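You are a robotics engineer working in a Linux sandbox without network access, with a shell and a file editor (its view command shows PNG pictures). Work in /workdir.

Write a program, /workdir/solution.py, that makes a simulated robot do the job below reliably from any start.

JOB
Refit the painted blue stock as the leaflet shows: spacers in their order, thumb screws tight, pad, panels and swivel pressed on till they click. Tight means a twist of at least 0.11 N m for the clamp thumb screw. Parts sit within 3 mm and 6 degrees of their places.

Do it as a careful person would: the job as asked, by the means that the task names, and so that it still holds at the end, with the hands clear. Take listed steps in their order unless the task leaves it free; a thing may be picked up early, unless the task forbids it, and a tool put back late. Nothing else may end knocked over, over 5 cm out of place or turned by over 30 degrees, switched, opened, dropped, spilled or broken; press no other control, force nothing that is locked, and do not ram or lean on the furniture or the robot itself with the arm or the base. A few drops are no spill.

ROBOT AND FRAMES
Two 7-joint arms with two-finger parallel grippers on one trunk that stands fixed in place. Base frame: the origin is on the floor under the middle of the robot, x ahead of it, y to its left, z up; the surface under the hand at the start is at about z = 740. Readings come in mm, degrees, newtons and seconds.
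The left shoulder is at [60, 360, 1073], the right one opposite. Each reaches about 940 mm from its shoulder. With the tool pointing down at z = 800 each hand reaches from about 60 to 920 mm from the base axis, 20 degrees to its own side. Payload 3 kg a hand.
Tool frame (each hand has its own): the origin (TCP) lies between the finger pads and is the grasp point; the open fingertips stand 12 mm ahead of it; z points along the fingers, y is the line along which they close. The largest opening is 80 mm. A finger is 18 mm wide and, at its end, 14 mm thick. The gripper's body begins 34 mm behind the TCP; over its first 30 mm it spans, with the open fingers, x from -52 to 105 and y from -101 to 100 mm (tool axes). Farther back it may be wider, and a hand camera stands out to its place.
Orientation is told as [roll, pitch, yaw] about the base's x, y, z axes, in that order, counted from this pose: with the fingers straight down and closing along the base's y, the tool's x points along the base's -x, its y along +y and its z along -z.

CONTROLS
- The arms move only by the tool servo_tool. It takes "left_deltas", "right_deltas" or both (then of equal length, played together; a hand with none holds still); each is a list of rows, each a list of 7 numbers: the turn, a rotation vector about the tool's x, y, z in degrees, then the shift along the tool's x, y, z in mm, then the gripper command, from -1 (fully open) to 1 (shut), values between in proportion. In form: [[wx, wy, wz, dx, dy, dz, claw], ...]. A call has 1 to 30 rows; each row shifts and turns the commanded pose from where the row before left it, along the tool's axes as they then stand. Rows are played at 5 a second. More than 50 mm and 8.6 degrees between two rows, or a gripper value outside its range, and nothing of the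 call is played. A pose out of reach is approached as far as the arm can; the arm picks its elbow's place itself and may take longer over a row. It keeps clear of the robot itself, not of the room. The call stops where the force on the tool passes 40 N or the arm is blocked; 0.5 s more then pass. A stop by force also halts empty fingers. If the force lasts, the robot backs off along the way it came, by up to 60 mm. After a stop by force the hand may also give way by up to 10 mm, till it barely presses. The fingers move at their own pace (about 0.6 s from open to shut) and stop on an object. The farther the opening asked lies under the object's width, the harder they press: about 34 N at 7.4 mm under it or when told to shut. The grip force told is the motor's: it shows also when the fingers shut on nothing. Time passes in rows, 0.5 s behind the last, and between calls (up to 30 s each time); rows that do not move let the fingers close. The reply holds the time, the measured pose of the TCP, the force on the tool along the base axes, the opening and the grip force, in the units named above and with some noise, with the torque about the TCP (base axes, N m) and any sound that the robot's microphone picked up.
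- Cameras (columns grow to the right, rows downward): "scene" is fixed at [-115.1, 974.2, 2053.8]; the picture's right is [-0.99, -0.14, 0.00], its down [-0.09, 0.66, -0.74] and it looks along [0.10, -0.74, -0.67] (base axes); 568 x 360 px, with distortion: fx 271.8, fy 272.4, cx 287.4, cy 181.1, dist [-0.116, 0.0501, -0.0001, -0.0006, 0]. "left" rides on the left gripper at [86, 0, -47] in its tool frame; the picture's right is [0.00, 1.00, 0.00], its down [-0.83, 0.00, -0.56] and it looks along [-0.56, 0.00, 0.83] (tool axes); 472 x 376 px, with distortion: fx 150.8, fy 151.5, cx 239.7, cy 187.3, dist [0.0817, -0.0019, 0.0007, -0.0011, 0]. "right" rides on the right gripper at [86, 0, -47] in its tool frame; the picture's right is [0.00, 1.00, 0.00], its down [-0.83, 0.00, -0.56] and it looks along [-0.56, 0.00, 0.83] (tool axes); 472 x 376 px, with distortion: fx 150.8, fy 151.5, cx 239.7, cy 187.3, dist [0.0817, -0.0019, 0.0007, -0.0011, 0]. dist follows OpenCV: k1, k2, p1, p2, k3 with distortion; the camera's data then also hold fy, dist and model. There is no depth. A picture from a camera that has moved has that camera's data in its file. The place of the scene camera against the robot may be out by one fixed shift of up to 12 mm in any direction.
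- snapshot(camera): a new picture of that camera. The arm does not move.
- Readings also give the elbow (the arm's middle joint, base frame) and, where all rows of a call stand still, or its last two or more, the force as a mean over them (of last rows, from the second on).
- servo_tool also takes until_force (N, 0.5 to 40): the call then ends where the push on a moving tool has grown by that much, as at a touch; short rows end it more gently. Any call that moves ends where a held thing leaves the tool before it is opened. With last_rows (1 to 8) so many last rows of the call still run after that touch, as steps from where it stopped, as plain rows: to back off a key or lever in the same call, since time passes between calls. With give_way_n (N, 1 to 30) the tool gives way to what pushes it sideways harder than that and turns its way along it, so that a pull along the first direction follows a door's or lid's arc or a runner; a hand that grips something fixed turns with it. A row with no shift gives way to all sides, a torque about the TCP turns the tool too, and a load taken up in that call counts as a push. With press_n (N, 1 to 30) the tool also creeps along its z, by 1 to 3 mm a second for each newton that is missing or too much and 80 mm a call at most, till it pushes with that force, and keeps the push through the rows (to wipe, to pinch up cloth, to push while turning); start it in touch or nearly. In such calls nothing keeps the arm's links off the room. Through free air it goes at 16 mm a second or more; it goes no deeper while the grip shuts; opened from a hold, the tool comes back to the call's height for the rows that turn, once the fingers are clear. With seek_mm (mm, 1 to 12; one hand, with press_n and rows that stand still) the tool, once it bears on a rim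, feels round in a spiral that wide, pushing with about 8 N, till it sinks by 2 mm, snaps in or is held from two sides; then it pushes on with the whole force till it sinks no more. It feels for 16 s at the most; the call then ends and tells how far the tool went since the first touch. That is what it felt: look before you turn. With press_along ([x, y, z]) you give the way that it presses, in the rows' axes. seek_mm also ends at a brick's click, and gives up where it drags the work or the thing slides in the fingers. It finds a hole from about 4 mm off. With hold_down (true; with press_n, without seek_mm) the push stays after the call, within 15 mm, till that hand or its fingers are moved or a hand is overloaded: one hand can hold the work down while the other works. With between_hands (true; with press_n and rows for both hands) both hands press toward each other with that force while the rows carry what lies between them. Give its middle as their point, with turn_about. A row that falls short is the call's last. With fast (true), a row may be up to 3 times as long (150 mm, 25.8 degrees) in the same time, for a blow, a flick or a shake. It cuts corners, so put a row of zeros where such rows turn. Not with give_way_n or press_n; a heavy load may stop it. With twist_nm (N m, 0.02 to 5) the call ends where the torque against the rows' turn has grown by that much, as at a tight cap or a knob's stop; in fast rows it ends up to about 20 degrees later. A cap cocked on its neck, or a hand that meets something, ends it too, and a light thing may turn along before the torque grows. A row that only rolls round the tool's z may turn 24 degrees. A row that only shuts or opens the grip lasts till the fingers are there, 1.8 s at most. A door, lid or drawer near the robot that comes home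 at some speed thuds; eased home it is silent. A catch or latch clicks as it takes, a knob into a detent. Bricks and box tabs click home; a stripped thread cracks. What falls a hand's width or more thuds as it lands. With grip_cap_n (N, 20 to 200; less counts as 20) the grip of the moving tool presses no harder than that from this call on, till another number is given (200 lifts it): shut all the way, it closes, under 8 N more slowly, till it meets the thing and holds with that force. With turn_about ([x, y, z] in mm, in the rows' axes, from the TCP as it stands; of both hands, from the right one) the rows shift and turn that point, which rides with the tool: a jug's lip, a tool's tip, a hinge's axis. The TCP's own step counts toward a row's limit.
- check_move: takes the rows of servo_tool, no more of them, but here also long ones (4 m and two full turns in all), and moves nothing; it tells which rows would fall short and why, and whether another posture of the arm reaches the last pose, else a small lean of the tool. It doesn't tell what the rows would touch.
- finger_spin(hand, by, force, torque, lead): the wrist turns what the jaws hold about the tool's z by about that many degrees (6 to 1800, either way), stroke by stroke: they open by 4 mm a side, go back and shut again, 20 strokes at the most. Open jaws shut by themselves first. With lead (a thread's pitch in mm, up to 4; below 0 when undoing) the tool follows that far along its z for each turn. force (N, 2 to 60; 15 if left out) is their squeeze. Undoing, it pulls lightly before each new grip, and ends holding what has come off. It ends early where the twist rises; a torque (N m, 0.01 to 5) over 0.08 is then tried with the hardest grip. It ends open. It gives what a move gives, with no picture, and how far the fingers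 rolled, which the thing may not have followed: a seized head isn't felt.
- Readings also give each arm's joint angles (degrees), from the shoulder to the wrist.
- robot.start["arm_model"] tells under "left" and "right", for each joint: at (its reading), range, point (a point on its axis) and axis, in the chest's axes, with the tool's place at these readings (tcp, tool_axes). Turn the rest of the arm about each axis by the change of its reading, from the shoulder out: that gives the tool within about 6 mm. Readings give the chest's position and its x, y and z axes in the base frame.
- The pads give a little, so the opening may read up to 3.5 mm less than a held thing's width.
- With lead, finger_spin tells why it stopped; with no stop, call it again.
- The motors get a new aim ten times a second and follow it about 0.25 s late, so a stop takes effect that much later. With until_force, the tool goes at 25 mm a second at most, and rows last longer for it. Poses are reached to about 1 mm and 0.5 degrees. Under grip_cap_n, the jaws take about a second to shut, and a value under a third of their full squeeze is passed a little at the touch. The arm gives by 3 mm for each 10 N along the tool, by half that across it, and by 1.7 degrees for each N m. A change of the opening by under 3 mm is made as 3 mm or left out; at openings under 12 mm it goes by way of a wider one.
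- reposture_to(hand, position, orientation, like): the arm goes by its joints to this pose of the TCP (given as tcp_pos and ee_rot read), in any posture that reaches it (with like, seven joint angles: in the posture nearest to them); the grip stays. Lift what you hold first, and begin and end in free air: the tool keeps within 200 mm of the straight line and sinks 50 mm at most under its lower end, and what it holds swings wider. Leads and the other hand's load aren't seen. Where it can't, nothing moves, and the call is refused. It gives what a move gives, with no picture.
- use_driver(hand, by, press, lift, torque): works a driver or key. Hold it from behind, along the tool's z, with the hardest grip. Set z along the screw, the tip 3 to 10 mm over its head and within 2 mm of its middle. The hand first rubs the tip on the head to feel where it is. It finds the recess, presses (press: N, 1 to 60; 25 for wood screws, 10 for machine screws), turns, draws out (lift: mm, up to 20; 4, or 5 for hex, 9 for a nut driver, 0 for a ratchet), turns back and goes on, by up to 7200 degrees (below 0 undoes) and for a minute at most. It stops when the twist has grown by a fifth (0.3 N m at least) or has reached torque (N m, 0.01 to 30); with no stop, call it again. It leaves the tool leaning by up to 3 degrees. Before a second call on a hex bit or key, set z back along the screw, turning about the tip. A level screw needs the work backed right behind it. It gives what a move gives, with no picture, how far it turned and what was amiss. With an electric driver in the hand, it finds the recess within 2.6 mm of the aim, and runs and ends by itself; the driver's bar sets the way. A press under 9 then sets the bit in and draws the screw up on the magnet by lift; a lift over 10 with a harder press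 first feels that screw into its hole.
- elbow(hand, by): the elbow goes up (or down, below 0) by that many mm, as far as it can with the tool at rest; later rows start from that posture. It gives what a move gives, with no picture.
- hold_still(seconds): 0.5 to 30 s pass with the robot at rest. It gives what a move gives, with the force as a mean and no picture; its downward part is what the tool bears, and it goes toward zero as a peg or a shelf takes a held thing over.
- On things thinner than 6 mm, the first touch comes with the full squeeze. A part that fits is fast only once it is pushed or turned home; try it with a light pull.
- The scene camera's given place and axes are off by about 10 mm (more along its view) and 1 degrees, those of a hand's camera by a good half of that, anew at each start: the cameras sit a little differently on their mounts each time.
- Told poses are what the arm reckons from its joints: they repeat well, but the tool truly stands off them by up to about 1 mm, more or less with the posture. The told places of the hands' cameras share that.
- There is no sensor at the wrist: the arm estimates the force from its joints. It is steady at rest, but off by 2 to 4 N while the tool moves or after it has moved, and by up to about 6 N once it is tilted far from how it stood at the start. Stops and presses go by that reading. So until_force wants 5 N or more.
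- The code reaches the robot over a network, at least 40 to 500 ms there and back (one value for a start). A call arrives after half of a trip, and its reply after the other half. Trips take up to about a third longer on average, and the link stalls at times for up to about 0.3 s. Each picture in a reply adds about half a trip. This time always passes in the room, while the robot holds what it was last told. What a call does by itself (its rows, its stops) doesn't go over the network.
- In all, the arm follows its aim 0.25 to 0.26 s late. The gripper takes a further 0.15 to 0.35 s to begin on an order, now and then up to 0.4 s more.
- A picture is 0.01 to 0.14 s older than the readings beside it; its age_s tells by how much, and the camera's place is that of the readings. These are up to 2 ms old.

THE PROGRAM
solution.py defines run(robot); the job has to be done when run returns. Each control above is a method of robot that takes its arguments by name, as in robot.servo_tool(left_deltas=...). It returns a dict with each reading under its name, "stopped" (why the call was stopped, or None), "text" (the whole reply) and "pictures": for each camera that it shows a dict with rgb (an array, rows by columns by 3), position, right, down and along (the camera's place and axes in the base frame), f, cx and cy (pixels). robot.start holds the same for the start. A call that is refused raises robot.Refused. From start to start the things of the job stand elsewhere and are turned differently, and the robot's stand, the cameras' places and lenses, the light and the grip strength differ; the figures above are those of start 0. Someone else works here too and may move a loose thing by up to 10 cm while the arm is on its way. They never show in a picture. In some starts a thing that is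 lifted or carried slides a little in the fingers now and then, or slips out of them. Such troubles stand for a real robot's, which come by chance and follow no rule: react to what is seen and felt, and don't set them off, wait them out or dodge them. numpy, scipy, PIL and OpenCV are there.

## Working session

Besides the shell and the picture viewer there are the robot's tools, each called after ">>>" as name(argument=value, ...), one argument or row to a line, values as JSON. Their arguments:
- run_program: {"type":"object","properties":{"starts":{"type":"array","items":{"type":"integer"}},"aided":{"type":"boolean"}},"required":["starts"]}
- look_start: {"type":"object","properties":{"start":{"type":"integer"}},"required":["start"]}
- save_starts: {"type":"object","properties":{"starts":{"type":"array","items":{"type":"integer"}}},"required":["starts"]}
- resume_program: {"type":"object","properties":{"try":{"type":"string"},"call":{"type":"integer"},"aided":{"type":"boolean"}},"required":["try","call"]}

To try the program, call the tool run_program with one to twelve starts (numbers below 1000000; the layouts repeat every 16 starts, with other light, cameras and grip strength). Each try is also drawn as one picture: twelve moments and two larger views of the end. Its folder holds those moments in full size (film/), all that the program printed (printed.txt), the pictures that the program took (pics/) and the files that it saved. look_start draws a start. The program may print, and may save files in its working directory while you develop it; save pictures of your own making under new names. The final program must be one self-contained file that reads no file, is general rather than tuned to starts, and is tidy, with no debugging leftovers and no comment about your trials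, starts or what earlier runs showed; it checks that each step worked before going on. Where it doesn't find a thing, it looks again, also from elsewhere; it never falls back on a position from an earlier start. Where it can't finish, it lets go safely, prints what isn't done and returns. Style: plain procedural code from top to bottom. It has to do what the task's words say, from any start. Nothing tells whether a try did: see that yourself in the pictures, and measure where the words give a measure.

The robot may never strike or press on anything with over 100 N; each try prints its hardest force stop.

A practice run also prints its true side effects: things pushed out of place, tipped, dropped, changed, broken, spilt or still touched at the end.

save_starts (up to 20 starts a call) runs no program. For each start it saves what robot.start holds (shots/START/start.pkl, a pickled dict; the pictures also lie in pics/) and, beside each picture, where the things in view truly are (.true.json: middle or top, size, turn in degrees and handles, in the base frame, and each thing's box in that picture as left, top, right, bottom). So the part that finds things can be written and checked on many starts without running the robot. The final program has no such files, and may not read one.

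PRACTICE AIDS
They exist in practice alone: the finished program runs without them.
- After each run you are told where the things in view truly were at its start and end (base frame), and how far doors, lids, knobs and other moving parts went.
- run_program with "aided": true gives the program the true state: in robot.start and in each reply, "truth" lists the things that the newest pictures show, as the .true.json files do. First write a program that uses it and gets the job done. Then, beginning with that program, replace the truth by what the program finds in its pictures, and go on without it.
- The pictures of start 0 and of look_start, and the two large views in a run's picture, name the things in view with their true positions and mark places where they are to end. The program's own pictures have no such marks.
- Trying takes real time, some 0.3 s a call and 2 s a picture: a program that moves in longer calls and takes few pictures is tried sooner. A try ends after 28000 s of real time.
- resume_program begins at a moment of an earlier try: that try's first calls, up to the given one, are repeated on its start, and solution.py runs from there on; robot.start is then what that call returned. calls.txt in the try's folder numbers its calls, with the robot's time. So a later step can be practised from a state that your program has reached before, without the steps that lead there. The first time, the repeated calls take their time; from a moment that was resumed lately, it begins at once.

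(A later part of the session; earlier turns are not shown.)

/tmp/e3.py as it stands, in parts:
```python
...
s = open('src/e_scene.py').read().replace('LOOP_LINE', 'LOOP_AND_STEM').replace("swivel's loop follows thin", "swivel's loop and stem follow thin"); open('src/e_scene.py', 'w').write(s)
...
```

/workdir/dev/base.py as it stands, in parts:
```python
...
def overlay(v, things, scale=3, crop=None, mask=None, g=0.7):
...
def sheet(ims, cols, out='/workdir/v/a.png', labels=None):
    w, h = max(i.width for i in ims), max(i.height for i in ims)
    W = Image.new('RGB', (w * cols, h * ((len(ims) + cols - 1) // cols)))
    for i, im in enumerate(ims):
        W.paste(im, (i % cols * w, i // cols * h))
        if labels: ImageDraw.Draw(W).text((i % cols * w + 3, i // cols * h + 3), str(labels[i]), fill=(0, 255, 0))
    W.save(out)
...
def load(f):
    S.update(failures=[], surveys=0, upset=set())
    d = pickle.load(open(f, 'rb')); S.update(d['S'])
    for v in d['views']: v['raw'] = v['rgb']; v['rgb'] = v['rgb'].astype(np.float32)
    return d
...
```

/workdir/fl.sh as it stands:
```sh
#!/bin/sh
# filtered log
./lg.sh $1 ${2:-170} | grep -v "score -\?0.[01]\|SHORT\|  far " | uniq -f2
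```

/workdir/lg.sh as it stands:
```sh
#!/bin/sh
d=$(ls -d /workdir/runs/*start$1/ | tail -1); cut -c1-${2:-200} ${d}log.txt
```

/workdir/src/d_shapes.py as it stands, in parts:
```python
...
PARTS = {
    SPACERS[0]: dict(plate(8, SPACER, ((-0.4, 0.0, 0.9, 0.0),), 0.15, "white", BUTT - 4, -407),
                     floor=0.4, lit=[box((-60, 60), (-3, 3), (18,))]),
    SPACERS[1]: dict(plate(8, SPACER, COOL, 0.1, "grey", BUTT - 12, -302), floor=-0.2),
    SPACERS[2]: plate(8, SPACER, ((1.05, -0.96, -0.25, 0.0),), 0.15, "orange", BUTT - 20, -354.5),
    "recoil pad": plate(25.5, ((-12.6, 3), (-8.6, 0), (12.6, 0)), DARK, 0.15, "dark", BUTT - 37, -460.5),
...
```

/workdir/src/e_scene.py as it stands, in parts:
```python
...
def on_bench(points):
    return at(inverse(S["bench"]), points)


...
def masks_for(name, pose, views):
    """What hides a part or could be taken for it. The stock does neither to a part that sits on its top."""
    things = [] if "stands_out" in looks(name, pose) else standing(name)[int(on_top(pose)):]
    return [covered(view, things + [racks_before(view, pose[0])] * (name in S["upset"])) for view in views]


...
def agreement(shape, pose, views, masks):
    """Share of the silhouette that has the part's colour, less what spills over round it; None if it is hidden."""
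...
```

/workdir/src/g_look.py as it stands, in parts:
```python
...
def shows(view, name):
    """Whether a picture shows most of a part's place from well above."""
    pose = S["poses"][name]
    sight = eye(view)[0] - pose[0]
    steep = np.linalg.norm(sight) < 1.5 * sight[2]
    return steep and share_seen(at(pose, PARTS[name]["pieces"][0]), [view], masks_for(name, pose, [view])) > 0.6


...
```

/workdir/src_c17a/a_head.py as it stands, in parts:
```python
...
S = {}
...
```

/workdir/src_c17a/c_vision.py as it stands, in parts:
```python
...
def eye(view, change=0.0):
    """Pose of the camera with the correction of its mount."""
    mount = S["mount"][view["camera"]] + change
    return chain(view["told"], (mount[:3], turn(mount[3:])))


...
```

>>> run_program(
  starts=[255,256,257,258,259,260,261,262,263,264,265,266],
  aided=true,
)

```text
start 255: the program ran to its end; ended at 1615 s after 1077 calls; force stops 0; side effects: none; picture: runs/095_start255/film.png
truly, at the start (base frame, mm): white butt spacer middle [635.0, -314.0, 771.0], turned 0.0 degrees; grey butt spacer middle [635.0, -209.0, 771.0], turned 0.0 degrees; orange butt spacer middle [635.0, -262.0, 771.0], turned 0.0 degrees; blue cheek rest middle [480.0, 9.0, 771.0], turned 118.0 degrees; black recoil pad middle [635.0, -368.0, 771.0], turned 0.0 degrees; clamp thumb screw middle [592.0, 301.0, 766.0], turned -168.0 degrees; clamp thumb screw middle [504.0, 348.0, 766.0], turned -15.0 degrees; carbon side panel middle [746.0, 376.0, 755.0], turned 41.0 degrees; rubber grip panel middle [484.0, 162.0, 762.0], turned 160.0 degrees; push button swivel middle [469.0, 295.0, 784.0], turned 0.0 degrees; blue butt stock middle [626.0, 93.0, 785.0], turned -90.0 degrees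; beige work board middle [580.0, 20.0, 764.0], turned -90.0 degrees; stock leaflet middle [908.0, 17.0, 873.0], turned -84.0 degrees
truly, at the end (base frame, mm): white butt spacer middle [621.0, -78.0, 784.0], turned -2.0 degrees; grey butt spacer middle [621.0, -86.0, 784.0], turned -2.0 degrees; orange butt spacer middle [621.0, -94.0, 784.0], turned -2.0 degrees; blue cheek rest middle [585.0, 21.0, 785.0], turned -92.0 degrees; black recoil pad middle [621.0, -111.0, 785.0], turned -2.0 degrees; clamp thumb screw middle [598.0, 59.0, 808.0], turned 164.0 degrees; clamp thumb screw middle [596.0, -19.0, 808.0], turned -166.0 degrees; carbon side panel middle [648.0, 45.0, 805.0], turned 88.0 degrees; rubber grip panel middle [652.0, 191.0, 806.0], turned 87.0 degrees; push button swivel middle [653.0, -51.0, 815.0], turned -91.0 degrees; blue butt stock middle [625.0, 94.0, 785.0], turned -92.0 degrees; beige work board middle [580.0, 21.0, 764.0], turned -90.0 degrees; stock leaflet middle [908.0, 17.0, 873.0], turned -84.0 degrees
trying again: the swivel has slipped
done

start 256: the program ran to its end; ended at 1856 s after 1338 calls; force stops 0; side effects: painted swivel on the floor; picture: runs/095_start256/film.png
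truly, at the start (base frame, mm): white butt spacer middle [685.0, -314.0, 771.0], turned 0.0 degrees; grey butt spacer middle [685.0, -209.0, 771.0], turned 0.0 degrees; orange butt spacer middle [685.0, -262.0, 771.0], turned 0.0 degrees; blue cheek rest middle [514.0, -399.0, 771.0], turned 156.0 degrees; black recoil pad middle [685.0, -368.0, 771.0], turned 0.0 degrees; clamp thumb screw middle [567.0, 453.0, 765.0], turned 56.0 degrees; clamp thumb screw middle [528.0, 129.0, 765.0], turned -60.0 degrees; carbon side panel middle [745.0, 370.0, 764.0], turned 167.0 degrees; rubber grip panel middle [584.0, 347.0, 763.0], turned 107.0 degrees; push button swivel middle [519.0, 295.0, 784.0], turned 0.0 degrees; blue butt stock middle [676.0, 93.0, 785.0], turned -90.0 degrees; beige work board middle [630.0, 20.0, 764.0], turned -90.0 degrees
truly, at the end (base frame, mm): white butt spacer middle [679.0, -77.0, 784.0], turned -1.0 degrees; grey butt spacer middle [679.0, -85.0, 784.0], turned -1.0 degrees; orange butt spacer middle [679.0, -93.0, 784.0], turned -1.0 degrees; blue cheek rest middle [639.0, 20.0, 785.0], turned -91.0 degrees; black recoil pad middle [679.0, -111.0, 785.0], turned -1.0 degrees; clamp thumb screw middle [652.0, -19.0, 808.0], turned 17.0 degrees; clamp thumb screw middle [653.0, 59.0, 808.0], turned 126.0 degrees; carbon side panel middle [703.0, 47.0, 805.0], turned 89.0 degrees; rubber grip panel middle [704.0, 193.0, 806.0], turned 89.0 degrees; blue butt stock middle [679.0, 94.0, 785.0], turned -91.0 degrees; beige work board middle [631.0, 21.0, 764.0], turned -90.0 degrees; stock leaflet middle [960.0, 79.0, 873.0], turned -87.0 degrees
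trying again: the swivel has slipped
trying again: the swivel is not where it was
trying again: the right hand cannot get a close look
trying again: the swivel is not where it was
trying again: the swivel is not where it was
trying again: the swivel is not where it was
trying again: the swivel is not where it was
trying again: the left hand cannot get a close look
trying again: the right hand cannot get a close look
trying again: the swivel is not where it was
not done: swivel

start 257: the program ran to its end; ended at 2404 s after 1768 calls; force stops 1, the hardest at 40 N; side effects: none; picture: runs/095_start257/film.png
truly, at the start (base frame, mm): white butt spacer middle [585.0, -214.0, 771.0], turned 0.0 degrees; grey butt spacer middle [585.0, -109.0, 771.0], turned 0.0 degrees; orange butt spacer middle [585.0, -162.0, 771.0], turned 0.0 degrees; blue cheek rest middle [417.0, -43.0, 771.0], turned 140.0 degrees; black recoil pad middle [585.0, -268.0, 771.0], turned 0.0 degrees; clamp thumb screw middle [358.0, 242.0, 749.0], turned -129.0 degrees; clamp thumb screw middle [474.0, 115.0, 765.0], turned -51.0 degrees; carbon side panel middle [637.0, 502.0, 764.0], turned -179.0 degrees; rubber grip panel middle [444.0, 339.0, 762.0], turned 69.0 degrees; push button swivel middle [419.0, 395.0, 784.0], turned 0.0 degrees; blue butt stock middle [576.0, 193.0, 785.0], turned -90.0 degrees; beige work board middle [530.0, 120.0, 764.0], turned -90.0 degrees; stock leaflet middle [813.0, 137.0, 873.0], turned -89.0 degrees
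truly, at the end (base frame, mm): white butt spacer middle [574.0, 22.0, 784.0], turned -1.0 degrees; grey butt spacer middle [574.0, 14.0, 784.0], turned -1.0 degrees; orange butt spacer middle [574.0, 6.0, 784.0], turned -1.0 degrees; blue cheek rest middle [536.0, 120.0, 785.0], turned -91.0 degrees; black recoil pad middle [573.0, -12.0, 785.0], turned -1.0 degrees; clamp thumb screw middle [548.0, 80.0, 808.0], turned 48.0 degrees; clamp thumb screw middle [549.0, 158.0, 808.0], turned -157.0 degrees; carbon side panel middle [599.0, 145.0, 805.0], turned 89.0 degrees; rubber grip panel middle [602.0, 291.0, 806.0], turned 89.0 degrees; push button swivel middle [693.0, -43.0, 750.0], turned 126.0 degrees; blue butt stock middle [576.0, 193.0, 785.0], turned -91.0 degrees; beige work board middle [530.0, 121.0, 764.0], turned -90.0 degrees; stock leaflet middle [814.0, 136.0, 873.0], turned -89.0 degrees
trying again: the swivel has slipped
trying again: the swivel sits too askew in the fingers
trying again: the fingers did not get down beside the swivel
trying again: the swivel cannot be set upright
trying again: the swivel cannot be set upright
trying again: the swivel cannot be set upright
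trying again: the swivel cannot be set upright
trying again: the swivel cannot be set upright
trying again: the swivel cannot be set upright
trying again: the swivel cannot be set upright
not done: swivel

start 258: the program ran to its end; ended at 1886 s after 1195 calls; force stops 0; side effects: none; picture: runs/095_start258/film.png
truly, at the start (base frame, mm): white butt spacer middle [635.0, -264.0, 771.0], turned 0.0 degrees; grey butt spacer middle [635.0, -159.0, 771.0], turned 0.0 degrees; orange butt spacer middle [635.0, -212.0, 771.0], turned 0.0 degrees; blue cheek rest middle [466.0, -235.0, 771.0], turned 93.0 degrees; black recoil pad middle [635.0, -318.0, 771.0], turned 0.0 degrees; clamp thumb screw middle [739.0, 278.0, 765.0], turned -77.0 degrees; clamp thumb screw middle [459.0, 192.0, 765.0], turned -54.0 degrees; carbon side panel middle [680.0, 420.0, 764.0], turned -90.0 degrees; rubber grip panel middle [617.0, 392.0, 762.0], turned -178.0 degrees; push button swivel middle [469.0, 345.0, 784.0], turned 0.0 degrees; blue butt stock middle [626.0, 143.0, 785.0], turned -90.0 degrees; beige work board middle [580.0, 70.0, 764.0], turned -90.0 degrees
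truly, at the end (base frame, mm): white butt spacer middle [626.0, -27.0, 784.0], turned -1.0 degrees; grey butt spacer middle [625.0, -35.0, 784.0], turned -1.0 degrees; orange butt spacer middle [625.0, -43.0, 784.0], turned -1.0 degrees; blue cheek rest middle [587.0, 70.0, 785.0], turned -90.0 degrees; black recoil pad middle [625.0, -61.0, 785.0], turned -1.0 degrees; clamp thumb screw middle [599.0, 31.0, 808.0], turned 169.0 degrees; clamp thumb screw middle [600.0, 109.0, 808.0], turned 120.0 degrees; carbon side panel middle [650.0, 96.0, 805.0], turned -91.0 degrees; rubber grip panel middle [652.0, 242.0, 806.0], turned 89.0 degrees; push button swivel middle [657.0, 0.0, 815.0], turned -90.0 degrees; blue butt stock middle [626.0, 144.0, 785.0], turned -91.0 degrees; beige work board middle [580.0, 71.0, 764.0], turned -90.0 degrees; stock leaflet middle [928.0, 192.0, 873.0], turned -88.0 degrees
trying again: the recoil pad has slipped
trying again: the cheek rest has slipped
trying again: the swivel has slipped
done

start 259: the program ran to its end; ended at 776 s after 828 calls; force stops 0; side effects: none; picture: runs/095_start259/film.png
truly, at the start (base frame, mm): white butt spacer middle [635.0, -364.0, 771.0], turned 0.0 degrees; grey butt spacer middle [635.0, -259.0, 771.0], turned 0.0 degrees; orange butt spacer middle [635.0, -312.0, 771.0], turned 0.0 degrees; blue cheek rest middle [457.0, -405.0, 771.0], turned -170.0 degrees; black recoil pad middle [635.0, -418.0, 771.0], turned 0.0 degrees; clamp thumb screw middle [766.0, 185.0, 749.0], turned -37.0 degrees; clamp thumb screw middle [477.0, 54.0, 766.0], turned 89.0 degrees; carbon side panel middle [755.0, 100.0, 748.0], turned -87.0 degrees; rubber grip panel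 middle [563.0, 367.0, 762.0], turned -144.0 degrees; push button swivel middle [469.0, 245.0, 784.0], turned 0.0 degrees; blue butt stock middle [626.0, 42.0, 785.0], turned -90.0 degrees; beige work board middle [580.0, -30.0, 764.0], turned -90.0 degrees; stock leaflet middle [891.0, -59.0, 873.0], turned -86.0 degrees; wooden rod handle middle [860.0, 445.0, 811.0], turned -90.0 degrees
truly, at the end (base frame, mm): white butt spacer middle [635.0, -364.0, 771.0], turned 0.0 degrees; grey butt spacer middle [635.0, -259.0, 771.0], turned 0.0 degrees; orange butt spacer middle [635.0, -312.0, 771.0], turned 0.0 degrees; blue cheek rest middle [457.0, -405.0, 771.0], turned -170.0 degrees; black recoil pad middle [596.0, -401.0, 771.0], turned -1.0 degrees; clamp thumb screw middle [766.0, 185.0, 749.0], turned -37.0 degrees; clamp thumb screw middle [499.0, 91.0, 762.0], turned 52.0 degrees; carbon side panel middle [755.0, 100.0, 748.0], turned -87.0 degrees; rubber grip panel middle [563.0, 367.0, 762.0], turned -144.0 degrees; push button swivel middle [469.0, 245.0, 784.0], turned 0.0 degrees; blue butt stock middle [626.0, 42.0, 785.0], turned -90.0 degrees; beige work board middle [580.0, -30.0, 764.0], turned -90.0 degrees; stock leaflet middle [891.0, -59.0, 873.0], turned -86.0 degrees
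trying again: the fingers did not get down beside the white spacer
trying again: the fingers did not get down beside the white spacer
trying again: the fingers did not get down beside the white spacer
trying again: the fingers did not get down beside the white spacer
trying again: the fingers did not get down beside the white spacer
trying again: the fingers did not get down beside the white spacer
trying again: the fingers did not get down beside the white spacer
trying again: the fingers did not get down beside the white spacer
trying again: the fingers did not get down beside the white spacer
trying again: the fingers did not get down beside the white spacer
not done: white spacer, grey spacer, orange spacer, recoil pad, cheek rest, first thumb screw, second thumb screw, rubber panel, carbon panel, swivel

start 260: the program ran to its end; ended at 2187 s after 1402 calls; force stops 0; side effects: none; picture: runs/095_start260/film.png
truly, at the start (base frame, mm): white butt spacer middle [585.0, -214.0, 771.0], turned 0.0 degrees; grey butt spacer middle [585.0, -109.0, 771.0], turned 0.0 degrees; orange butt spacer middle [585.0, -162.0, 771.0], turned 0.0 degrees; blue cheek rest middle [413.0, 1.0, 771.0], turned 151.0 degrees; black recoil pad middle [585.0, -268.0, 771.0], turned 0.0 degrees; clamp thumb screw middle [513.0, 422.0, 766.0], turned -32.0 degrees; clamp thumb screw middle [501.0, 502.0, 766.0], turned -54.0 degrees; carbon side panel middle [698.0, 448.0, 755.0], turned 47.0 degrees; rubber grip panel middle [369.0, 286.0, 756.0], turned 52.0 degrees; push button swivel middle [419.0, 395.0, 784.0], turned 0.0 degrees; blue butt stock middle [576.0, 193.0, 785.0], turned -90.0 degrees; beige work board middle [530.0, 120.0, 764.0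], turned -90.0 degrees; stock leaflet middle [844.0, 108.0, 873.0], turned -87.0 degrees
truly, at the end (base frame, mm): white butt spacer middle [574.0, 22.0, 784.0], turned -1.0 degrees; grey butt spacer middle [574.0, 14.0, 784.0], turned -1.0 degrees; orange butt spacer middle [573.0, 6.0, 784.0], turned -1.0 degrees; blue cheek rest middle [536.0, 121.0, 785.0], turned -91.0 degrees; black recoil pad middle [573.0, -11.0, 785.0], turned -1.0 degrees; clamp thumb screw middle [549.0, 159.0, 808.0], turned -44.0 degrees; clamp thumb screw middle [547.0, 81.0, 808.0], turned -104.0 degrees; carbon side panel middle [599.0, 146.0, 805.0], turned 89.0 degrees; rubber grip panel middle [602.0, 292.0, 806.0], turned 88.0 degrees; push button swivel middle [605.0, 49.0, 815.0], turned -91.0 degrees; blue butt stock middle [576.0, 194.0, 785.0], turned -91.0 degrees; beige work board middle [530.0, 121.0, 764.0], turned -90.0 degrees; stock leaflet middle [844.0, 108.0, 873.0], turned -87.0 degrees
trying again: the grey spacer has slipped
trying again: the grey spacer was not gripped well
trying again: the fingers did not get down beside the grey spacer
trying again: the fingers did not get down beside the grey spacer
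trying again: the grey spacer has slipped
trying again: the grey spacer has slipped
trying again: the swivel has slipped
done

start 261: the program ran to its end; ended at 1963 s after 1390 calls; force stops 0; side effects: none; picture: runs/095_start261/film.png
truly, at the start (base frame, mm): white butt spacer middle [685.0, -264.0, 771.0], turned 0.0 degrees; grey butt spacer middle [685.0, -159.0, 771.0], turned 0.0 degrees; orange butt spacer middle [685.0, -212.0, 771.0], turned 0.0 degrees; blue cheek rest middle [523.0, -3.0, 771.0], turned 88.0 degrees; black recoil pad middle [685.0, -318.0, 771.0], turned 0.0 degrees; clamp thumb screw middle [492.0, 499.0, 766.0], turned -131.0 degrees; clamp thumb screw middle [573.0, 384.0, 762.0], turned -104.0 degrees; carbon side panel middle [697.0, 355.0, 760.0], turned 167.0 degrees; rubber grip panel middle [795.0, 322.0, 750.0], turned -1.0 degrees; push button swivel middle [519.0, 345.0, 784.0], turned 0.0 degrees; blue butt stock middle [676.0, 143.0, 785.0], turned -90.0 degrees; beige work board middle [630.0, 70.0, 764.0], turned -90.0 degrees
truly, at the end (base frame, mm): white butt spacer middle [674.0, -28.0, 784.0], turned -1.0 degrees; grey butt spacer middle [674.0, -36.0, 784.0], turned -1.0 degrees; orange butt spacer middle [673.0, -44.0, 784.0], turned -1.0 degrees; blue cheek rest middle [636.0, 70.0, 785.0], turned -91.0 degrees; black recoil pad middle [673.0, -61.0, 785.0], turned -1.0 degrees; clamp thumb screw middle [649.0, 109.0, 808.0], turned 128.0 degrees; clamp thumb screw middle [647.0, 31.0, 808.0], turned 7.0 degrees; carbon side panel middle [699.0, 96.0, 805.0], turned -91.0 degrees; rubber grip panel middle [702.0, 241.0, 806.0], turned -91.0 degrees; push button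 swivel middle [705.0, -1.0, 815.0], turned -90.0 degrees; blue butt stock middle [676.0, 144.0, 785.0], turned -91.0 degrees; beige work board middle [630.0, 71.0, 764.0], turned -90.0 degrees; stock leaflet middle [926.0, 48.0, 873.0], turned -97.0 degrees
trying again: the cheek rest was not gripped well
trying again: the carbon panel did not find its holes
trying again: the swivel has slipped
done

start 262: the program ran to its end; ended at 1898 s after 1344 calls; force stops 0; side effects: none; picture: runs/095_start262/film.png
truly, at the start (base frame, mm): white butt spacer middle [635.0, -214.0, 771.0], turned 0.0 degrees; grey butt spacer middle [635.0, -109.0, 771.0], turned 0.0 degrees; orange butt spacer middle [635.0, -162.0, 771.0], turned 0.0 degrees; blue cheek rest middle [465.0, 4.0, 771.0], turned -140.0 degrees; black recoil pad middle [635.0, -268.0, 771.0], turned 0.0 degrees; clamp thumb screw middle [613.0, 410.0, 765.0], turned 114.0 degrees; clamp thumb screw middle [459.0, 283.0, 765.0], turned -36.0 degrees; carbon side panel middle [740.0, 430.0, 755.0], turned -118.0 degrees; rubber grip panel middle [412.0, 458.0, 750.0], turned 168.0 degrees; push button swivel middle [469.0, 395.0, 784.0], turned 0.0 degrees; blue butt stock middle [626.0, 193.0, 785.0], turned -90.0 degrees; beige work board middle [580.0, 120.0, 764.0], turned -90.0 degrees
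truly, at the end (base frame, mm): white butt spacer middle [622.0, 18.0, 784.0], turned -1.0 degrees; grey butt spacer middle [622.0, 10.0, 784.0], turned -1.0 degrees; orange butt spacer middle [621.0, 2.0, 784.0], turned -1.0 degrees; blue cheek rest middle [584.0, 117.0, 785.0], turned -91.0 degrees; black recoil pad middle [621.0, -15.0, 785.0], turned -1.0 degrees; clamp thumb screw middle [598.0, 155.0, 808.0], turned 105.0 degrees; clamp thumb screw middle [596.0, 77.0, 808.0], turned 167.0 degrees; carbon side panel middle [647.0, 142.0, 805.0], turned -91.0 degrees; rubber grip panel middle [651.0, 288.0, 806.0], turned 89.0 degrees; push button swivel middle [653.0, 45.0, 815.0], turned -92.0 degrees; blue butt stock middle [624.0, 190.0, 785.0], turned -91.0 degrees; beige work board middle [579.0, 117.0, 764.0], turned -90.0 degrees; stock leaflet middle [938.0, 144.0, 873.0], turned -104.0 degrees
trying again: the white spacer has slipped
trying again: the orange spacer has slipped
trying again: the orange spacer was not gripped well
trying again: the orange spacer has slipped
trying again: the swivel has slipped
done

start 263: the program ran to its end; ended at 1799 s after 1192 calls; force stops 0; side effects: none; picture: runs/095_start263/film.png
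truly, at the start (base frame, mm): white butt spacer middle [685.0, -314.0, 771.0], turned 0.0 degrees; grey butt spacer middle [685.0, -209.0, 771.0], turned 0.0 degrees; orange butt spacer middle [685.0, -262.0, 771.0], turned 0.0 degrees; blue cheek rest middle [539.0, 49.0, 771.0], turned 92.0 degrees; black recoil pad middle [685.0, -368.0, 771.0], turned 0.0 degrees; clamp thumb screw middle [767.0, 289.0, 765.0], turned -115.0 degrees; clamp thumb screw middle [503.0, 224.0, 765.0], turned 75.0 degrees; carbon side panel middle [769.0, 380.0, 757.0], turned -49.0 degrees; rubber grip panel middle [559.0, 407.0, 762.0], turned -12.0 degrees; push button swivel middle [519.0, 295.0, 784.0], turned 0.0 degrees; blue butt stock middle [676.0, 93.0, 785.0], turned -90.0 degrees; beige work board middle [630.0, 20.0, 764.0], turned -90.0 degrees; stock leaflet middle [926.0, 100.0, 873.0], turned -87.0 degrees
truly, at the end (base frame, mm): white butt spacer middle [678.0, -78.0, 784.0], turned -1.0 degrees; grey butt spacer middle [678.0, -86.0, 784.0], turned -1.0 degrees; orange butt spacer middle [678.0, -94.0, 784.0], turned -1.0 degrees; blue cheek rest middle [638.0, 20.0, 785.0], turned -91.0 degrees; black recoil pad middle [678.0, -111.0, 785.0], turned -1.0 degrees; clamp thumb screw middle [652.0, 59.0, 808.0], turned 164.0 degrees; clamp thumb screw middle [651.0, -19.0, 808.0], turned -165.0 degrees; carbon side panel middle [702.0, 46.0, 805.0], turned -91.0 degrees; rubber grip panel middle [704.0, 192.0, 806.0], turned -90.0 degrees; push button swivel middle [709.0, -51.0, 815.0], turned 90.0 degrees; blue butt stock middle [679.0, 94.0, 785.0], turned -91.0 degrees; beige work board middle [630.0, 21.0, 764.0], turned -90.0 degrees; stock leaflet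 middle [926.0, 100.0, 873.0], turned -87.0 degrees
trying again: the swivel has slipped
done

start 264: the program ran to its end; ended at 1642 s after 1265 calls; force stops 0; side effects: none; picture: runs/095_start264/film.png
truly, at the start (base frame, mm): white butt spacer middle [535.0, -214.0, 771.0], turned 0.0 degrees; grey butt spacer middle [535.0, -109.0, 771.0], turned 0.0 degrees; orange butt spacer middle [535.0, -162.0, 771.0], turned 0.0 degrees; blue cheek rest middle [367.0, -49.0, 771.0], turned 85.0 degrees; black recoil pad middle [535.0, -268.0, 771.0], turned 0.0 degrees; clamp thumb screw middle [370.0, 358.0, 765.0], turned -5.0 degrees; clamp thumb screw middle [335.0, 214.0, 765.0], turned -55.0 degrees; carbon side panel middle [536.0, 502.0, 764.0], turned -140.0 degrees; rubber grip panel middle [321.0, 278.0, 756.0], turned 91.0 degrees; push button swivel middle [369.0, 395.0, 784.0], turned 0.0 degrees; blue butt stock middle [526.0, 193.0, 785.0], turned -90.0 degrees; beige work board middle [480.0, 120.0, 764.0], turned -90.0 degrees; stock leaflet middle [805.0, 180.0, 873.0], turned -101.0 degrees
truly, at the end (base frame, mm): white butt spacer middle [524.0, 22.0, 784.0], turned -1.0 degrees; grey butt spacer middle [523.0, 14.0, 784.0], turned -1.0 degrees; orange butt spacer middle [523.0, 6.0, 784.0], turned -1.0 degrees; blue cheek rest middle [486.0, 120.0, 785.0], turned -91.0 degrees; black recoil pad middle [523.0, -11.0, 785.0], turned -1.0 degrees; clamp thumb screw middle [499.0, 159.0, 808.0], turned 45.0 degrees; clamp thumb screw middle [497.0, 81.0, 808.0], turned -136.0 degrees; carbon side panel middle [548.0, 146.0, 805.0], turned 89.0 degrees; rubber grip panel middle [551.0, 292.0, 806.0],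 turned 89.0 degrees; push button swivel middle [554.0, 49.0, 815.0], turned -94.0 degrees; blue butt stock middle [525.0, 194.0, 785.0], turned -91.0 degrees; beige work board middle [481.0, 121.0, 764.0], turned -90.0 degrees; stock leaflet middle [805.0, 180.0, 873.0], turned -101.0 degrees
trying again: the grey spacer has slipped
trying again: the grey spacer has slipped
trying again: the second thumb screw did not find its holes
trying again: the swivel has slipped
done

start 265: the program ran to its end; ended at 1590 s after 1148 calls; force stops 0; side effects: none; picture: runs/095_start265/film.png
truly, at the start (base frame, mm): white butt spacer middle [685.0, -364.0, 771.0], turned 0.0 degrees; grey butt spacer middle [685.0, -259.0, 771.0], turned 0.0 degrees; orange butt spacer middle [685.0, -312.0, 771.0], turned 0.0 degrees; blue cheek rest middle [503.0, -279.0, 771.0], turned -100.0 degrees; black recoil pad middle [685.0, -418.0, 771.0], turned 0.0 degrees; clamp thumb screw middle [647.0, 413.0, 753.0], turned -7.0 degrees; clamp thumb screw middle [470.0, 35.0, 754.0], turned 132.0 degrees; carbon side panel middle [780.0, 280.0, 755.0], turned 31.0 degrees; rubber grip panel middle [482.0, 393.0, 757.0], turned -21.0 degrees; push button swivel middle [519.0, 245.0, 784.0], turned 0.0 degrees; blue butt stock middle [676.0, 42.0, 785.0], turned -90.0 degrees; beige work board middle [630.0, -30.0, 764.0], turned -90.0 degrees
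truly, at the end (base frame, mm): white butt spacer middle [675.0, -128.0, 784.0], turned -1.0 degrees; grey butt spacer middle [674.0, -137.0, 784.0], turned -1.0 degrees; orange butt spacer middle [675.0, -145.0, 784.0], turned -1.0 degrees; blue cheek rest middle [636.0, -30.0, 785.0], turned -91.0 degrees; black recoil pad middle [674.0, -162.0, 785.0], turned -1.0 degrees; clamp thumb screw middle [649.0, -70.0, 808.0], turned 168.0 degrees; clamp thumb screw middle [650.0, 8.0, 808.0], turned -128.0 degrees; carbon side panel middle [700.0, -5.0, 805.0], turned -91.0 degrees; rubber grip panel middle [704.0, 141.0, 806.0], turned -92.0 degrees; push button swivel middle [706.0, -101.0, 815.0], turned -91.0 degrees; blue butt stock middle [677.0, 43.0, 785.0], turned -91.0 degrees; beige work board middle [630.0, -29.0, 764.0], turned -90.0 degrees; stock leaflet middle [963.0, -43.0, 873.0], turned -95.0 degrees
trying again: the swivel has slipped
trying again: the swivel has slipped
done

start 266: the program ran to its end; ended at 1811 s after 1105 calls; force stops 0; side effects: none; picture: runs/095_start266/film.png
truly, at the start (base frame, mm): white butt spacer middle [685.0, -264.0, 771.0], turned 0.0 degrees; grey butt spacer middle [685.0, -159.0, 771.0], turned 0.0 degrees; orange butt spacer middle [685.0, -212.0, 771.0], turned 0.0 degrees; blue cheek rest middle [505.0, -41.0, 771.0], turned 41.0 degrees; black recoil pad middle [685.0, -318.0, 771.0], turned 0.0 degrees; clamp thumb screw middle [477.0, 476.0, 765.0], turned -105.0 degrees; clamp thumb screw middle [579.0, 106.0, 765.0], turned 53.0 degrees; carbon side panel middle [789.0, 402.0, 755.0], turned -163.0 degrees; rubber grip panel middle [554.0, 252.0, 762.0], turned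 21.0 degrees; push button swivel middle [519.0, 345.0, 784.0], turned 0.0 degrees; blue butt stock middle [676.0, 143.0, 785.0], turned -90.0 degrees; beige work board middle [630.0, 70.0, 764.0], turned -90.0 degrees
truly, at the end (base frame, mm): white butt spacer middle [678.0, -28.0, 784.0], turned -1.0 degrees; grey butt spacer middle [678.0, -36.0, 784.0], turned -1.0 degrees; orange butt spacer middle [678.0, -44.0, 784.0], turned -1.0 degrees; blue cheek rest middle [638.0, 70.0, 785.0], turned -91.0 degrees; black recoil pad middle [677.0, -61.0, 785.0], turned -1.0 degrees; clamp thumb screw middle [651.0, 30.0, 808.0], turned 177.0 degrees; clamp thumb screw middle [652.0, 108.0, 808.0], turned -164.0 degrees; carbon side panel middle [702.0, 96.0, 805.0], turned -91.0 degrees; rubber grip panel middle [704.0, 242.0, 806.0], turned -91.0 degrees; push button swivel middle [709.0, -1.0, 815.0], turned -91.0 degrees; blue butt stock middle [678.0, 144.0, 785.0], turned -91.0 degrees; beige work board middle [630.0, 71.0, 764.0], turned -90.0 degrees; stock leaflet middle [933.0, -2.0, 873.0], turned -93.0 degrees
trying again: the swivel has slipped
done
```

```bash
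cd /workdir; ./fl.sh 259 170 | head -60; grep -n "recoil pad" runs/095_start259/log.txt | head -5; ls runs/095_start259 | grep pkl | tr '\n' ' '
```

```text
  31    32 calibrated right [ -2.2  -1.6 -16.8   0.2  -0.2   0.5] [152.1 137.8 116.2]
  31    32    stock [  0.    0.  785.1] yaw -0.2 err [ 0.7 -0.3  0.1] yaw 0.0
  61    66 calibrated left [  4.1   3.1 -19.   -0.2  -0.3   0.3] [127.9 116.3  99.4]
  61    66    stock [  0.    0.  784.9] yaw -0.1 err [-0.5  1.8 -0.1] yaw 0.0
  61    66   survey
  92    97    leaflet [ 170. -112.    0.] 4.4 score 0.56
  92    97 PART white spacer real 58
 106   118    fit first thumb screw score 0.43 at [-161.2   11.   765.1] yaw -3.0 tilt 92.3 | err [-0.2  1.  -0.4] true yaw 89.0 tilt 90 pics [22]
 107   118   carry first thumb screw to [-140.    45.   766.5] yaw 90
 107   118   pick left first thumb screw cost 2.8 lean [-0.2 -9.8] yaw -1 at [2.  0.  0.3] cant None
 112   134     shut on 25.2 miss [ 0.1 -0.2  0.1] F [-1.1  0.7  1.3] J [31.9, 28.1, 1.1, 136.2, -38.4, 9.1, 69.0]
 113   135    picked w 25.2
 116   138    inhand first thumb screw shift [0. 0. 0.] turn [0. 0. 0.] w 25.2 at [-140.    44.3  826.7] yaw -0.4 tilt 66.9 | err [-0.9 -0.5 -1.2] true yaw 40.0 tilt 65 p
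 118   144      feel left [ -0.  -0. -21.] went 15.5 at [-139.1   44.5  767.9] F [-0.9 -0.7  1.1] stop
 135   161    stock [  1.3  -1.8 784.8] yaw -0.2 err [ 0.7  0.1 -0.2] yaw 0.0
 147   172    fit white spacer score 0.55 at [  10.9 -408.2  772. ] yaw -0.1 tilt 0.8 | err [ 0.4 -0.4  1. ] true yaw 0.0 tilt 90 pics [30]
 148   172   pick right white spacer cost 7.0 lean [-0.8 -0. ] yaw -0 at [ 0.  0. 20.] cant None
 151   176 TROUBLE <run_path>.Trouble: the fingers did not get down beside the white spacer ['refit', 'f', 'refit', 'bring', 'fetch', 'f', 'pick', 'approach']
 153   180 PART white spacer real 143
 153   180   survey
 183   207    leaflet [ 170. -112.    0.] 4.4 score 0.58
 183   207   recover white spacer
 197   220    fit white spacer score 0.60 at [  10.8 -408.3  772.4] yaw -0.2 tilt 0.8 | err [ 0.3 -0.4  1.4] true yaw 0.0 tilt 90 pics [41]
 197   220    fit white spacer score 0.60 at [  10.9 -408.   772.3] yaw -0.2 tilt 0.2 | err [ 0.4 -0.2  1.3] true yaw 0.0 tilt 90 pics [41]
 209   230    stock [  1.2  -1.7 784.9] yaw -0.1 err [ 0.7 -0.9 -0.1] yaw 0.0
 221   240    fit white spacer score 0.60 at [  10.8 -408.3  772.4] yaw -0.2 tilt 0.8 | err [ 0.3 -0.5  1.4] true yaw 0.0 tilt 90 pics [47]
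 222   240   pick right white spacer cost 13.7 lean [-0.8 -0.3] yaw -0 at [-20.   0.  20.] cant None
 225   244 TROUBLE <run_path>.Trouble: the fingers did not get down beside the white spacer ['refit', 'f', 'refit', 'bring', 'fetch', 'f', 'pick', 'approach']
 227   247 PART white spacer real 186
 227   247   survey
 257   274    leaflet [ 166. -108.    0.] 4.4 score 0.61
 257   274   recover white spacer
 271   286    fit white spacer score 0.61 at [  10.8 -408.3  772.4] yaw -0.2 tilt 0.8 | err [ 0.4 -0.5  1.4] true yaw 0.0 tilt 90 pics [58]
 271   286    fit white spacer score 0.69 at [  11.  -408.2  772.2] yaw -0.2 tilt 0.4 | err [ 0.5 -0.4  1.2] true yaw 0.0 tilt 90 pics [58]
 271   286    fit white spacer score 0.60 at [  10.9 -408.2  772.2] yaw -0.2 tilt 0.4 | err [ 0.5 -0.4  1.2] true yaw 0.0 tilt 90 pics [58]
 283   295    stock [  1.3  -1.8 785. ] yaw -0.2 err [ 0.7 -1.   0. ] yaw 0.0
 295   305    fit white spacer score 0.56 at [  10.8 -408.   772.4] yaw -0.2 tilt 0.4 | err [ 0.3 -0.2  1.4] true yaw 0.0 tilt 90 pics [64]
 296   305   pick right white spacer cost 13.7 lean [-0.3 -0.2] yaw -0 at [20.  0. 20.] cant None
 299   309 TROUBLE <run_path>.Trouble: the fingers did not get down beside the white spacer ['refit', 'f', 'refit', 'bring', 'fetch', 'f', 'pick', 'approach']
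 301   312 PART white spacer real 215
 301   312   survey
 331   338    leaflet [ 166. -108.    0.] 4.4 score 0.61
 331   338   recover white spacer
 345   352    fit white spacer score 0.60 at [  10.8 -408.2  772.2] yaw -0.2 tilt 0.8 | err [ 0.3 -0.4  1.2] true yaw 0.0 tilt 90 pics [75]
 345   352    fit white spacer score 0.59 at [  10.9 -408.2  772.2] yaw -0.2 tilt 0.6 | err [ 0.4 -0.4  1.2] true yaw 0.0 tilt 90 pics [75]
 357   363    stock [  1.2  -1.6 785. ] yaw -0.1 err [ 0.6 -0.8 -0. ] yaw 0.0
 369   372    fit white spacer score 0.60 at [  10.7 -408.3  772. ] yaw -0.2 tilt 0.9 | err [ 0.2 -0.5  1. ] true yaw 0.0 tilt 90 pics [81]
 370   372   pick right white spacer cost 7.0 lean [-0.9 -0.2] yaw -0 at [ 0.  0. 20.] cant None
 373   376 TROUBLE <run_path>.Trouble: the fingers did not get down beside the white spacer ['refit', 'f', 'refit', 'bring', 'fetch', 'f', 'pick', 'approach']
 375   379 PART white spacer real 244
 375   379   survey
 405   404    leaflet [ 170. -112.    0.] 4.4 score 0.59
 405   404   recover white spacer
 419   415    fit white spacer score 0.60 at [  10.9 -408.4  772.4] yaw -0.2 tilt 1.2 | err [ 0.4 -0.5  1.4] true yaw 0.0 tilt 90 pics [92]
 419   415    fit white spacer score 0.59 at [  11.  -408.2  772.2] yaw -0.2 tilt 0.7 | err [ 0.5 -0.4  1.2] true yaw 0.0 tilt 90 pics [92]
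 431   425    stock [  1.3  -1.8 784.7] yaw -0.2 err [ 0.8  0.  -0.3] yaw 0.0
 444   436    fit white spacer score 0.60 at [  10.6 -408.3  772.7] yaw -0.2 tilt 1.1 | err [ 0.1 -0.5  1.7] true yaw 0.0 tilt 90 pics [98]
 445   436   pick right white spacer cost 13.7 lean [-1.  -0.4] yaw -0 at [-20.   0.  20.] cant None
 448   440 TROUBLE <run_path>.Trouble: the fingers did not get down beside the white spacer ['refit', 'f', 'refit', 'bring', 'fetch', 'f', 'pick', 'approach']
 450   443 PART white spacer real 274
146: 828   776 FINAL recoil pad [ -31.8 -238.5  -14. ] yaw 89.0 tilt 90
fit022.pkl fit030.pkl fit041.pkl fit047.pkl fit058.pkl fit064.pkl fit075.pkl fit081.pkl fit092.pkl fit098.pkl fit109.pkl fit115.pkl fit126.pkl fit132.pkl fit143.pkl fit149.pkl fit160.pkl fit166.pkl fit177.pkl fit183.pkl hand026.pkl state0092.pkl state0153.pkl state0227.pkl state0301.pkl state0375.pkl state0450.pkl state0525.pkl state0599.pkl state0675.pkl state0749.pkl survey021.pkl survey040.pkl survey057.pkl survey074.pkl survey091.pkl survey108.pkl survey125.pkl survey142.pkl survey159.pkl survey176.pkl 
```

```bash
cd /workdir && python3 dev/crops.py 095_start259:600,-385,775:0:40 && grep -v -E "^ *[0-9]+ +[0-9]+ +(fit|far) " runs/095_start257/log.txt | awk '/INJECTED/{f=1} f' | head -50 | cut -c1-170
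```

```text
 948  1376   INJECTED SLIP swivel over [  28.6 -144.3  840.1]
 948  1376 TROUBLE <run_path>.Trouble: the swivel has slipped ['refit', 'f', 'refit', 'bring', 'drop_in', 'look_in_hand', 'look_in_hand', 'f', 'look_in_hand', 'check_grip
 950  1378 PART swivel real 776
 950  1378   recover swivel
 980  1411   carry swivel to [  29.2 -144.7  810.8] yaw -91
 980  1411   pick left swivel cost 5.8 lean [15.9 14.4] yaw -67 at [-10.8   3.5  -9.5] cant None
 986  1423     shut on 12.2 miss [-0.  -0.   0.9] F [-0.8 -1.5  3.4] J [19.3, 47.1, 12.4, 83.6, -16.7, 71.5, -29.2]
 987  1424    picked w 12.2
 987  1424   pass_on left taker at [ 0.3  0.  24. ] z [-0.1  0.  -1. ] to [  29.2 -144.7  810.8]
 997  1444     shut on 35.3 miss [-1.   0.1  0.6] F [-4.4  0.7  1.2] J [136.3, -54.1, -91.5, 148.5, 35.3, -32.8, -103.4]
1002  1452   passed [-16.9, -17.3, -2.8, 148.7, -0.9, 48.6, -19.2] [136.3, -54.1, -91.6, 148.4, 35.2, -32.5, -103.5]
1003  1452       unreachable : row 2, 3, 4, 5, 6, 7 (row 2: joint 1 at its end (1 is at the shoulder); short by 5.0 mm and 2.0 degrees; ano
1004  1452       unreachable : row 5, 6, 7 (row 5: joint 1 at its end (1 is at the shoulder); short by 20.0 mm and 2.0 degrees; another pos
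1005  1452       unreachable : row 2, 3, 4, 5, 6, 7 (row 2: joint 1 at its end (1 is at the shoulder); short by 5.0 mm and 2.0 degrees; ano
1006  1452       unreachable : row 5, 6, 7 (row 5: joint 1 at its end (1 is at the shoulder); short by 20.0 mm and 2.0 degrees; another pos
1006  1452 TROUBLE <run_path>.Trouble: the swivel sits too askew in the fingers ['refit', 'f', 'refit', 'f', 'recover', 'rearrange', 'f', 'carry', 'drop_in']
1008  1455       SHORT right [-79.  -44.3  57.9] at [525.4   3.7 932.5] [2.0, -39.9, 53.6] J [164.1, -27.3, -116.8, 132.1, 66.0, -11.9, -88.0] F [-0.8 -0.9  0.5]
1009  1456       SHORT right [-78.4 -44.1  76.1] at [526.    3.9 932.3] [2.5, -39.5, 53.2] J [164.2, -26.0, -118.6, 134.7, 53.7, -10.9, -75.3] F [-0.8 -0.6  1.6]
1011  1466       SHORT right [-55.5 -53.7  93.5] at [548.9  -5.7 879.7] [15.9, -30.1, 24.4] J [163.9, -52.3, -110.9, 114.5, 91.2, -32.5, -104.8] F [-0.2  1.   0.4]
1011  1466      feel right [ -0.  -0. -70.] went -23.5 at [ -26.5 -198.4  879.7] F [-0.2  1.   0.4] 
1012  1468       SHORT right [-55.4 -53.7   0. ] at [549.   -5.7 879.7] [15.9, -30.1, 24.4] J [163.9, -52.3, -110.9, 114.5, 91.2, -32.6, -104.8] F [-0.3  1.   0.4]
1013  1469       SHORT right [-55.3 -54.7 -23.9] at [549.1  -6.7 880.8] [16.1, -29.6, 23.8] J [163.8, -52.6, -110.6, 114.0, 92.3, -33.1, -105.5] F [-0.1  1.   0.4]
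1014  1469       SHORT right [-53.8 -55.3 -24.3] at [550.6  -7.3 880.4] [16.4, -29.7, 23.3] J [163.6, -52.5, -110.7, 114.1, 91.9, -32.7, -104.9] F [-0.4  0.8 -0.1]
1014  1469 PART swivel real 839
1014  1469   survey
1015  1469       unreachable : row 2, 3, 4, 5, 6 (row 2: joint 5, 6 at its end (1 is at the shoulder); short by 10.0 mm and 1.0 degrees; an
1019  1481       SHORT right [-1.4  0.7  2.5] at [485.1 113.6 884.8] [0.1, 15.0, 0.2] J [21.1, 37.1, 28.4, 97.5, -6.8, 59.7, 49.9] F [-2.2 -0.8 -0.1]
1051  1507    leaflet [138. -60.   0.] 1.4 score 0.63
1051  1507   recover swivel
1081  1545   carry swivel to [  29.2 -144.7  810.8] yaw -91
1081  1545   pick left swivel cost 10.8 lean [12.8  4.8] yaw -73 at [-7.1  2.3 -8.5] cant None
1090  1562     shut on 12.5 miss [-0.2  0.  -0.2] F [ 0.4 -1.5  1. ] J [26.0, 54.2, 27.6, 86.3, -31.9, 60.6, -7.7]
1091  1563    picked w 12.5
1091  1563   pass_on left taker at [ 0.  0. 22.] z [-0.3  0.  -1. ] to [  29.2 -144.7  810.8]
1102  1585     shut on 35.7 miss [-0.3  0.6  0.3] F [-1.8 -0.7  1.3] J [45.3, 2.2, -6.9, 137.8, 131.4, 25.5, -165.5]
1108  1595   passed [-19.2, -17.6, -0.5, 149.0, -0.2, 48.4, -19.9] [45.2, 2.3, -7.0, 137.8, 131.3, 25.6, -165.5]
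1113  1600    inhand swivel shift [0. 0. 0.] turn [0. 0. 0.] w 35.7 at [  29.1 -144.7  832.1] yaw 178.9 tilt 0.2 | err [ 0.5 -0.1 -0.2] true yaw -91.0 tilt 5 pic 165
1116  1604      feel right [ -0.   -0.  -13.5] went 4.9 at [  29.8 -144.3  839.4] F [-1.5  0.2  0.6] stop
1119  1608      feel right [ -0.   -0.  -13.5] went 4.7 at [  28.1 -145.1  839.6] F [-1.8  1.2  1.8] stop
1122  1611      feel right [ -0.   -0.  -13.5] went 4.9 at [  29.4 -145.8  839.4] F [-0.5  0.1  1.4] stop
1127  1617      feel right [ -0.   -0.  -13.5] went 5.0 at [  28.5 -144.   839.3] F [-2.5  0.2  0.7] stop
1130  1621      feel right [ -0.   -0.  -13.5] went 5.1 at [  29.6 -142.9  839.2] F [-1.2 -0.3  0.6] stop
1133  1625      feel right [ -0.   -0.  -13.5] went 5.4 at [  31.2 -145.5  838.9] F [-3.  -1.2  0.5] stop
1140  1632      feel right [ -0.   -0.  -13.5] went 5.5 at [  31.8 -144.6  838.8] F [-2.1  1.1 -0.6] stop
1143  1636      feel right [ -0.   -0.  -13.5] went 5.6 at [  30.9 -144.1  838.7] F [-0.7  0.3  2.5] stop
1146  1640      feel right [ -0.   -0.  -13.5] went 5.6 at [  31.2 -143.4  838.7] F [-1.3  1.7  2.7] stop
1149  1644      feel right [ -0.   -0.  -13.5] went 5.8 at [  32.6 -143.1  838.5] F [-0.8  0.8  0.7] stop
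1152  1648      feel right [ -0.   -0.  -13.5] went 5.9 at [  31.9 -143.5  838.4] F [-0.1  0.4  0.3] stop
1156  1653      feel right [ -0.   -0.  -13.5] went 5.7 at [  31.8 -142.4  838.6] F [-1.2  0.6  1. ] stop
1163  1660      feel right [ -0.   -0.  -13.5] went 6.0 at [  33.1 -143.9  838.3] F [-0.5  1.3  1.4] stop
```

View /workdir/v/a.png

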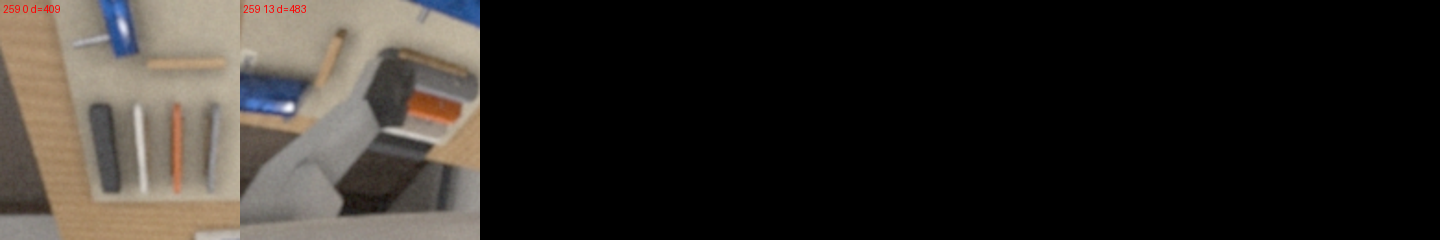

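```bash
cd /workdir && sed -n '/^def reachable/,/^def /p;/^def travel/,/^def /p;/^def unwind/,/^def /p;/^def repost/,/^def /p' src/b_motion.py src/f_plan.py; grep -n "reposture" src/*
```

```text
def reachable(hand, poses, spare=0.0):
    """Asks the robot whether the arm can visit these poses in turn from above, and then roll by spare degrees."""
    path, yaw = [S["command"][hand]], present_yaw(hand)
    for pose in poses:
        path += route(hand, raised(path[-1], 860), yaw, raised(pose, 860)) + [pose]
        yaw = unwrapped_yaw(hand, pose)
    rows = [r for a, b in zip(path, path[1:]) for r in rows_between(hand, a, b, 300.0, 60.0)]
    rows += [row(hand, spare * Z), row(hand, -2 * spare * Z)]
    return listen(S["robot"].check_move(**{hand + "_deltas": rows[:30]}))["text"].startswith("every row")


def travel(hand, p, R, jaws=None):
def travel(hand, p, R, jaws=None):
    """Goes through the free air over the bench to a pose, or to the lowest safe place above it."""
    end = (np.asarray(p, float), R)
    jaws = S["jaws"][hand] if jaws is None else jaws
    pace = 25.0 if hand in S["held"] else 45.0
    across = route(hand, S["command"][hand], present_yaw(hand), end)
    height = free_height(hand, across, jaws)
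    across, end = [raised(pose, height) for pose in across], raised(end, free_height(hand, [end], jaws))
    stopped = across[0][0][2] > tool(hand)[0][2] + 2 and move(hand, across[0][0], S["command"][hand][1], step=pace)
    stopped = stopped or move(hand, across[-1][0], R, jaws, pace, via=across[1:-1])
    if not stopped and np.linalg.norm(tool(hand)[0] - end[0]) > 2:
        stopped = move(hand, *end, step=pace)
    if stopped:
        check_grip(hand)
        raise Trouble("the %s arm was stopped on its way" % hand)
    if np.linalg.norm(tool(hand)[0] - end[0]) > 4 or np.linalg.norm(angle_of(R.T @ tool(hand)[1])) > 3:
        raise Trouble("the %s arm does not reach" % hand)


def lower(hand, p, R, jaws=None):
src/f_plan.py:206:        call("reposture_to", hand=hand, position=place, orientation=[0.0, 0.0, 0.0], like=ELBOW_UP)
```

```bash
cd /workdir && cat > dev/o1.py <<'E'
exec(open('dev/base.py').read())
ims = []
for f in ('fit030', 'survey040'):
    d = load('runs/095_start259/%s.pkl' % f)
    pose = S['poses']['recoil pad']
    vs = sorted(d['views'], key=lambda v: np.linalg.norm(eye(v)[0] - pose[0]))[:3 if 'fit' in f else 2]
    near = [v for v in d['views'] if shows(v, 'recoil pad')]
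    print(f, on_bench(pose[0]), len(near), near and agreement(PARTS['recoil pad'], pose, near, masks_for('recoil pad', pose, near)), [(t['name'][:8], on_bench(t['centre'])) for t in d.get('truth', []) if 'pad' in t['name']])
    for v in vs: ims.append(overlay(v, [(PARTS['recoil pad'], pose)], 1))
sheet(ims, 3)
E
python3 dev/o1.py; sed -n '195,215p' src/f_plan.py
```

```text
fit030 [   9.  -460.5  771.5] 1 0.793952 [('black re', array([  10.61, -461.82,  771.  ]))]
survey040 [   9.  -460.5  771.5] 0 [] []

def park(hand):
    """Takes a hand to its own side, with the elbow up. An arm that is too wound up for that goes by its joints."""
    place = [450.0, 500.0 * SIDE[hand], 1000.0]
    if np.linalg.norm(tool(hand)[0] - place) > 10 and reachable(hand, [(vec(*place), upright())]):
        with contextlib.suppress(Trouble):
            travel(hand, place, upright())
    if np.linalg.norm(tool(hand)[0] - place) < 10 and twist(hand) < 15:
        return
    get_up(hand)
    with contextlib.suppress(S["robot"].Refused):
        call("reposture_to", hand=hand, position=place, orientation=[0.0, 0.0, 0.0], like=ELBOW_UP)
    take_pose_as_aim(hand)
    if np.linalg.norm(tool(hand)[0] - place) > 10:
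        raise Trouble("the %s arm does not get out of the way" % hand)


def take_over(hand):
    """Gives one hand the bench to itself."""
    park(other(hand))
    if twist(hand) > 55:
```

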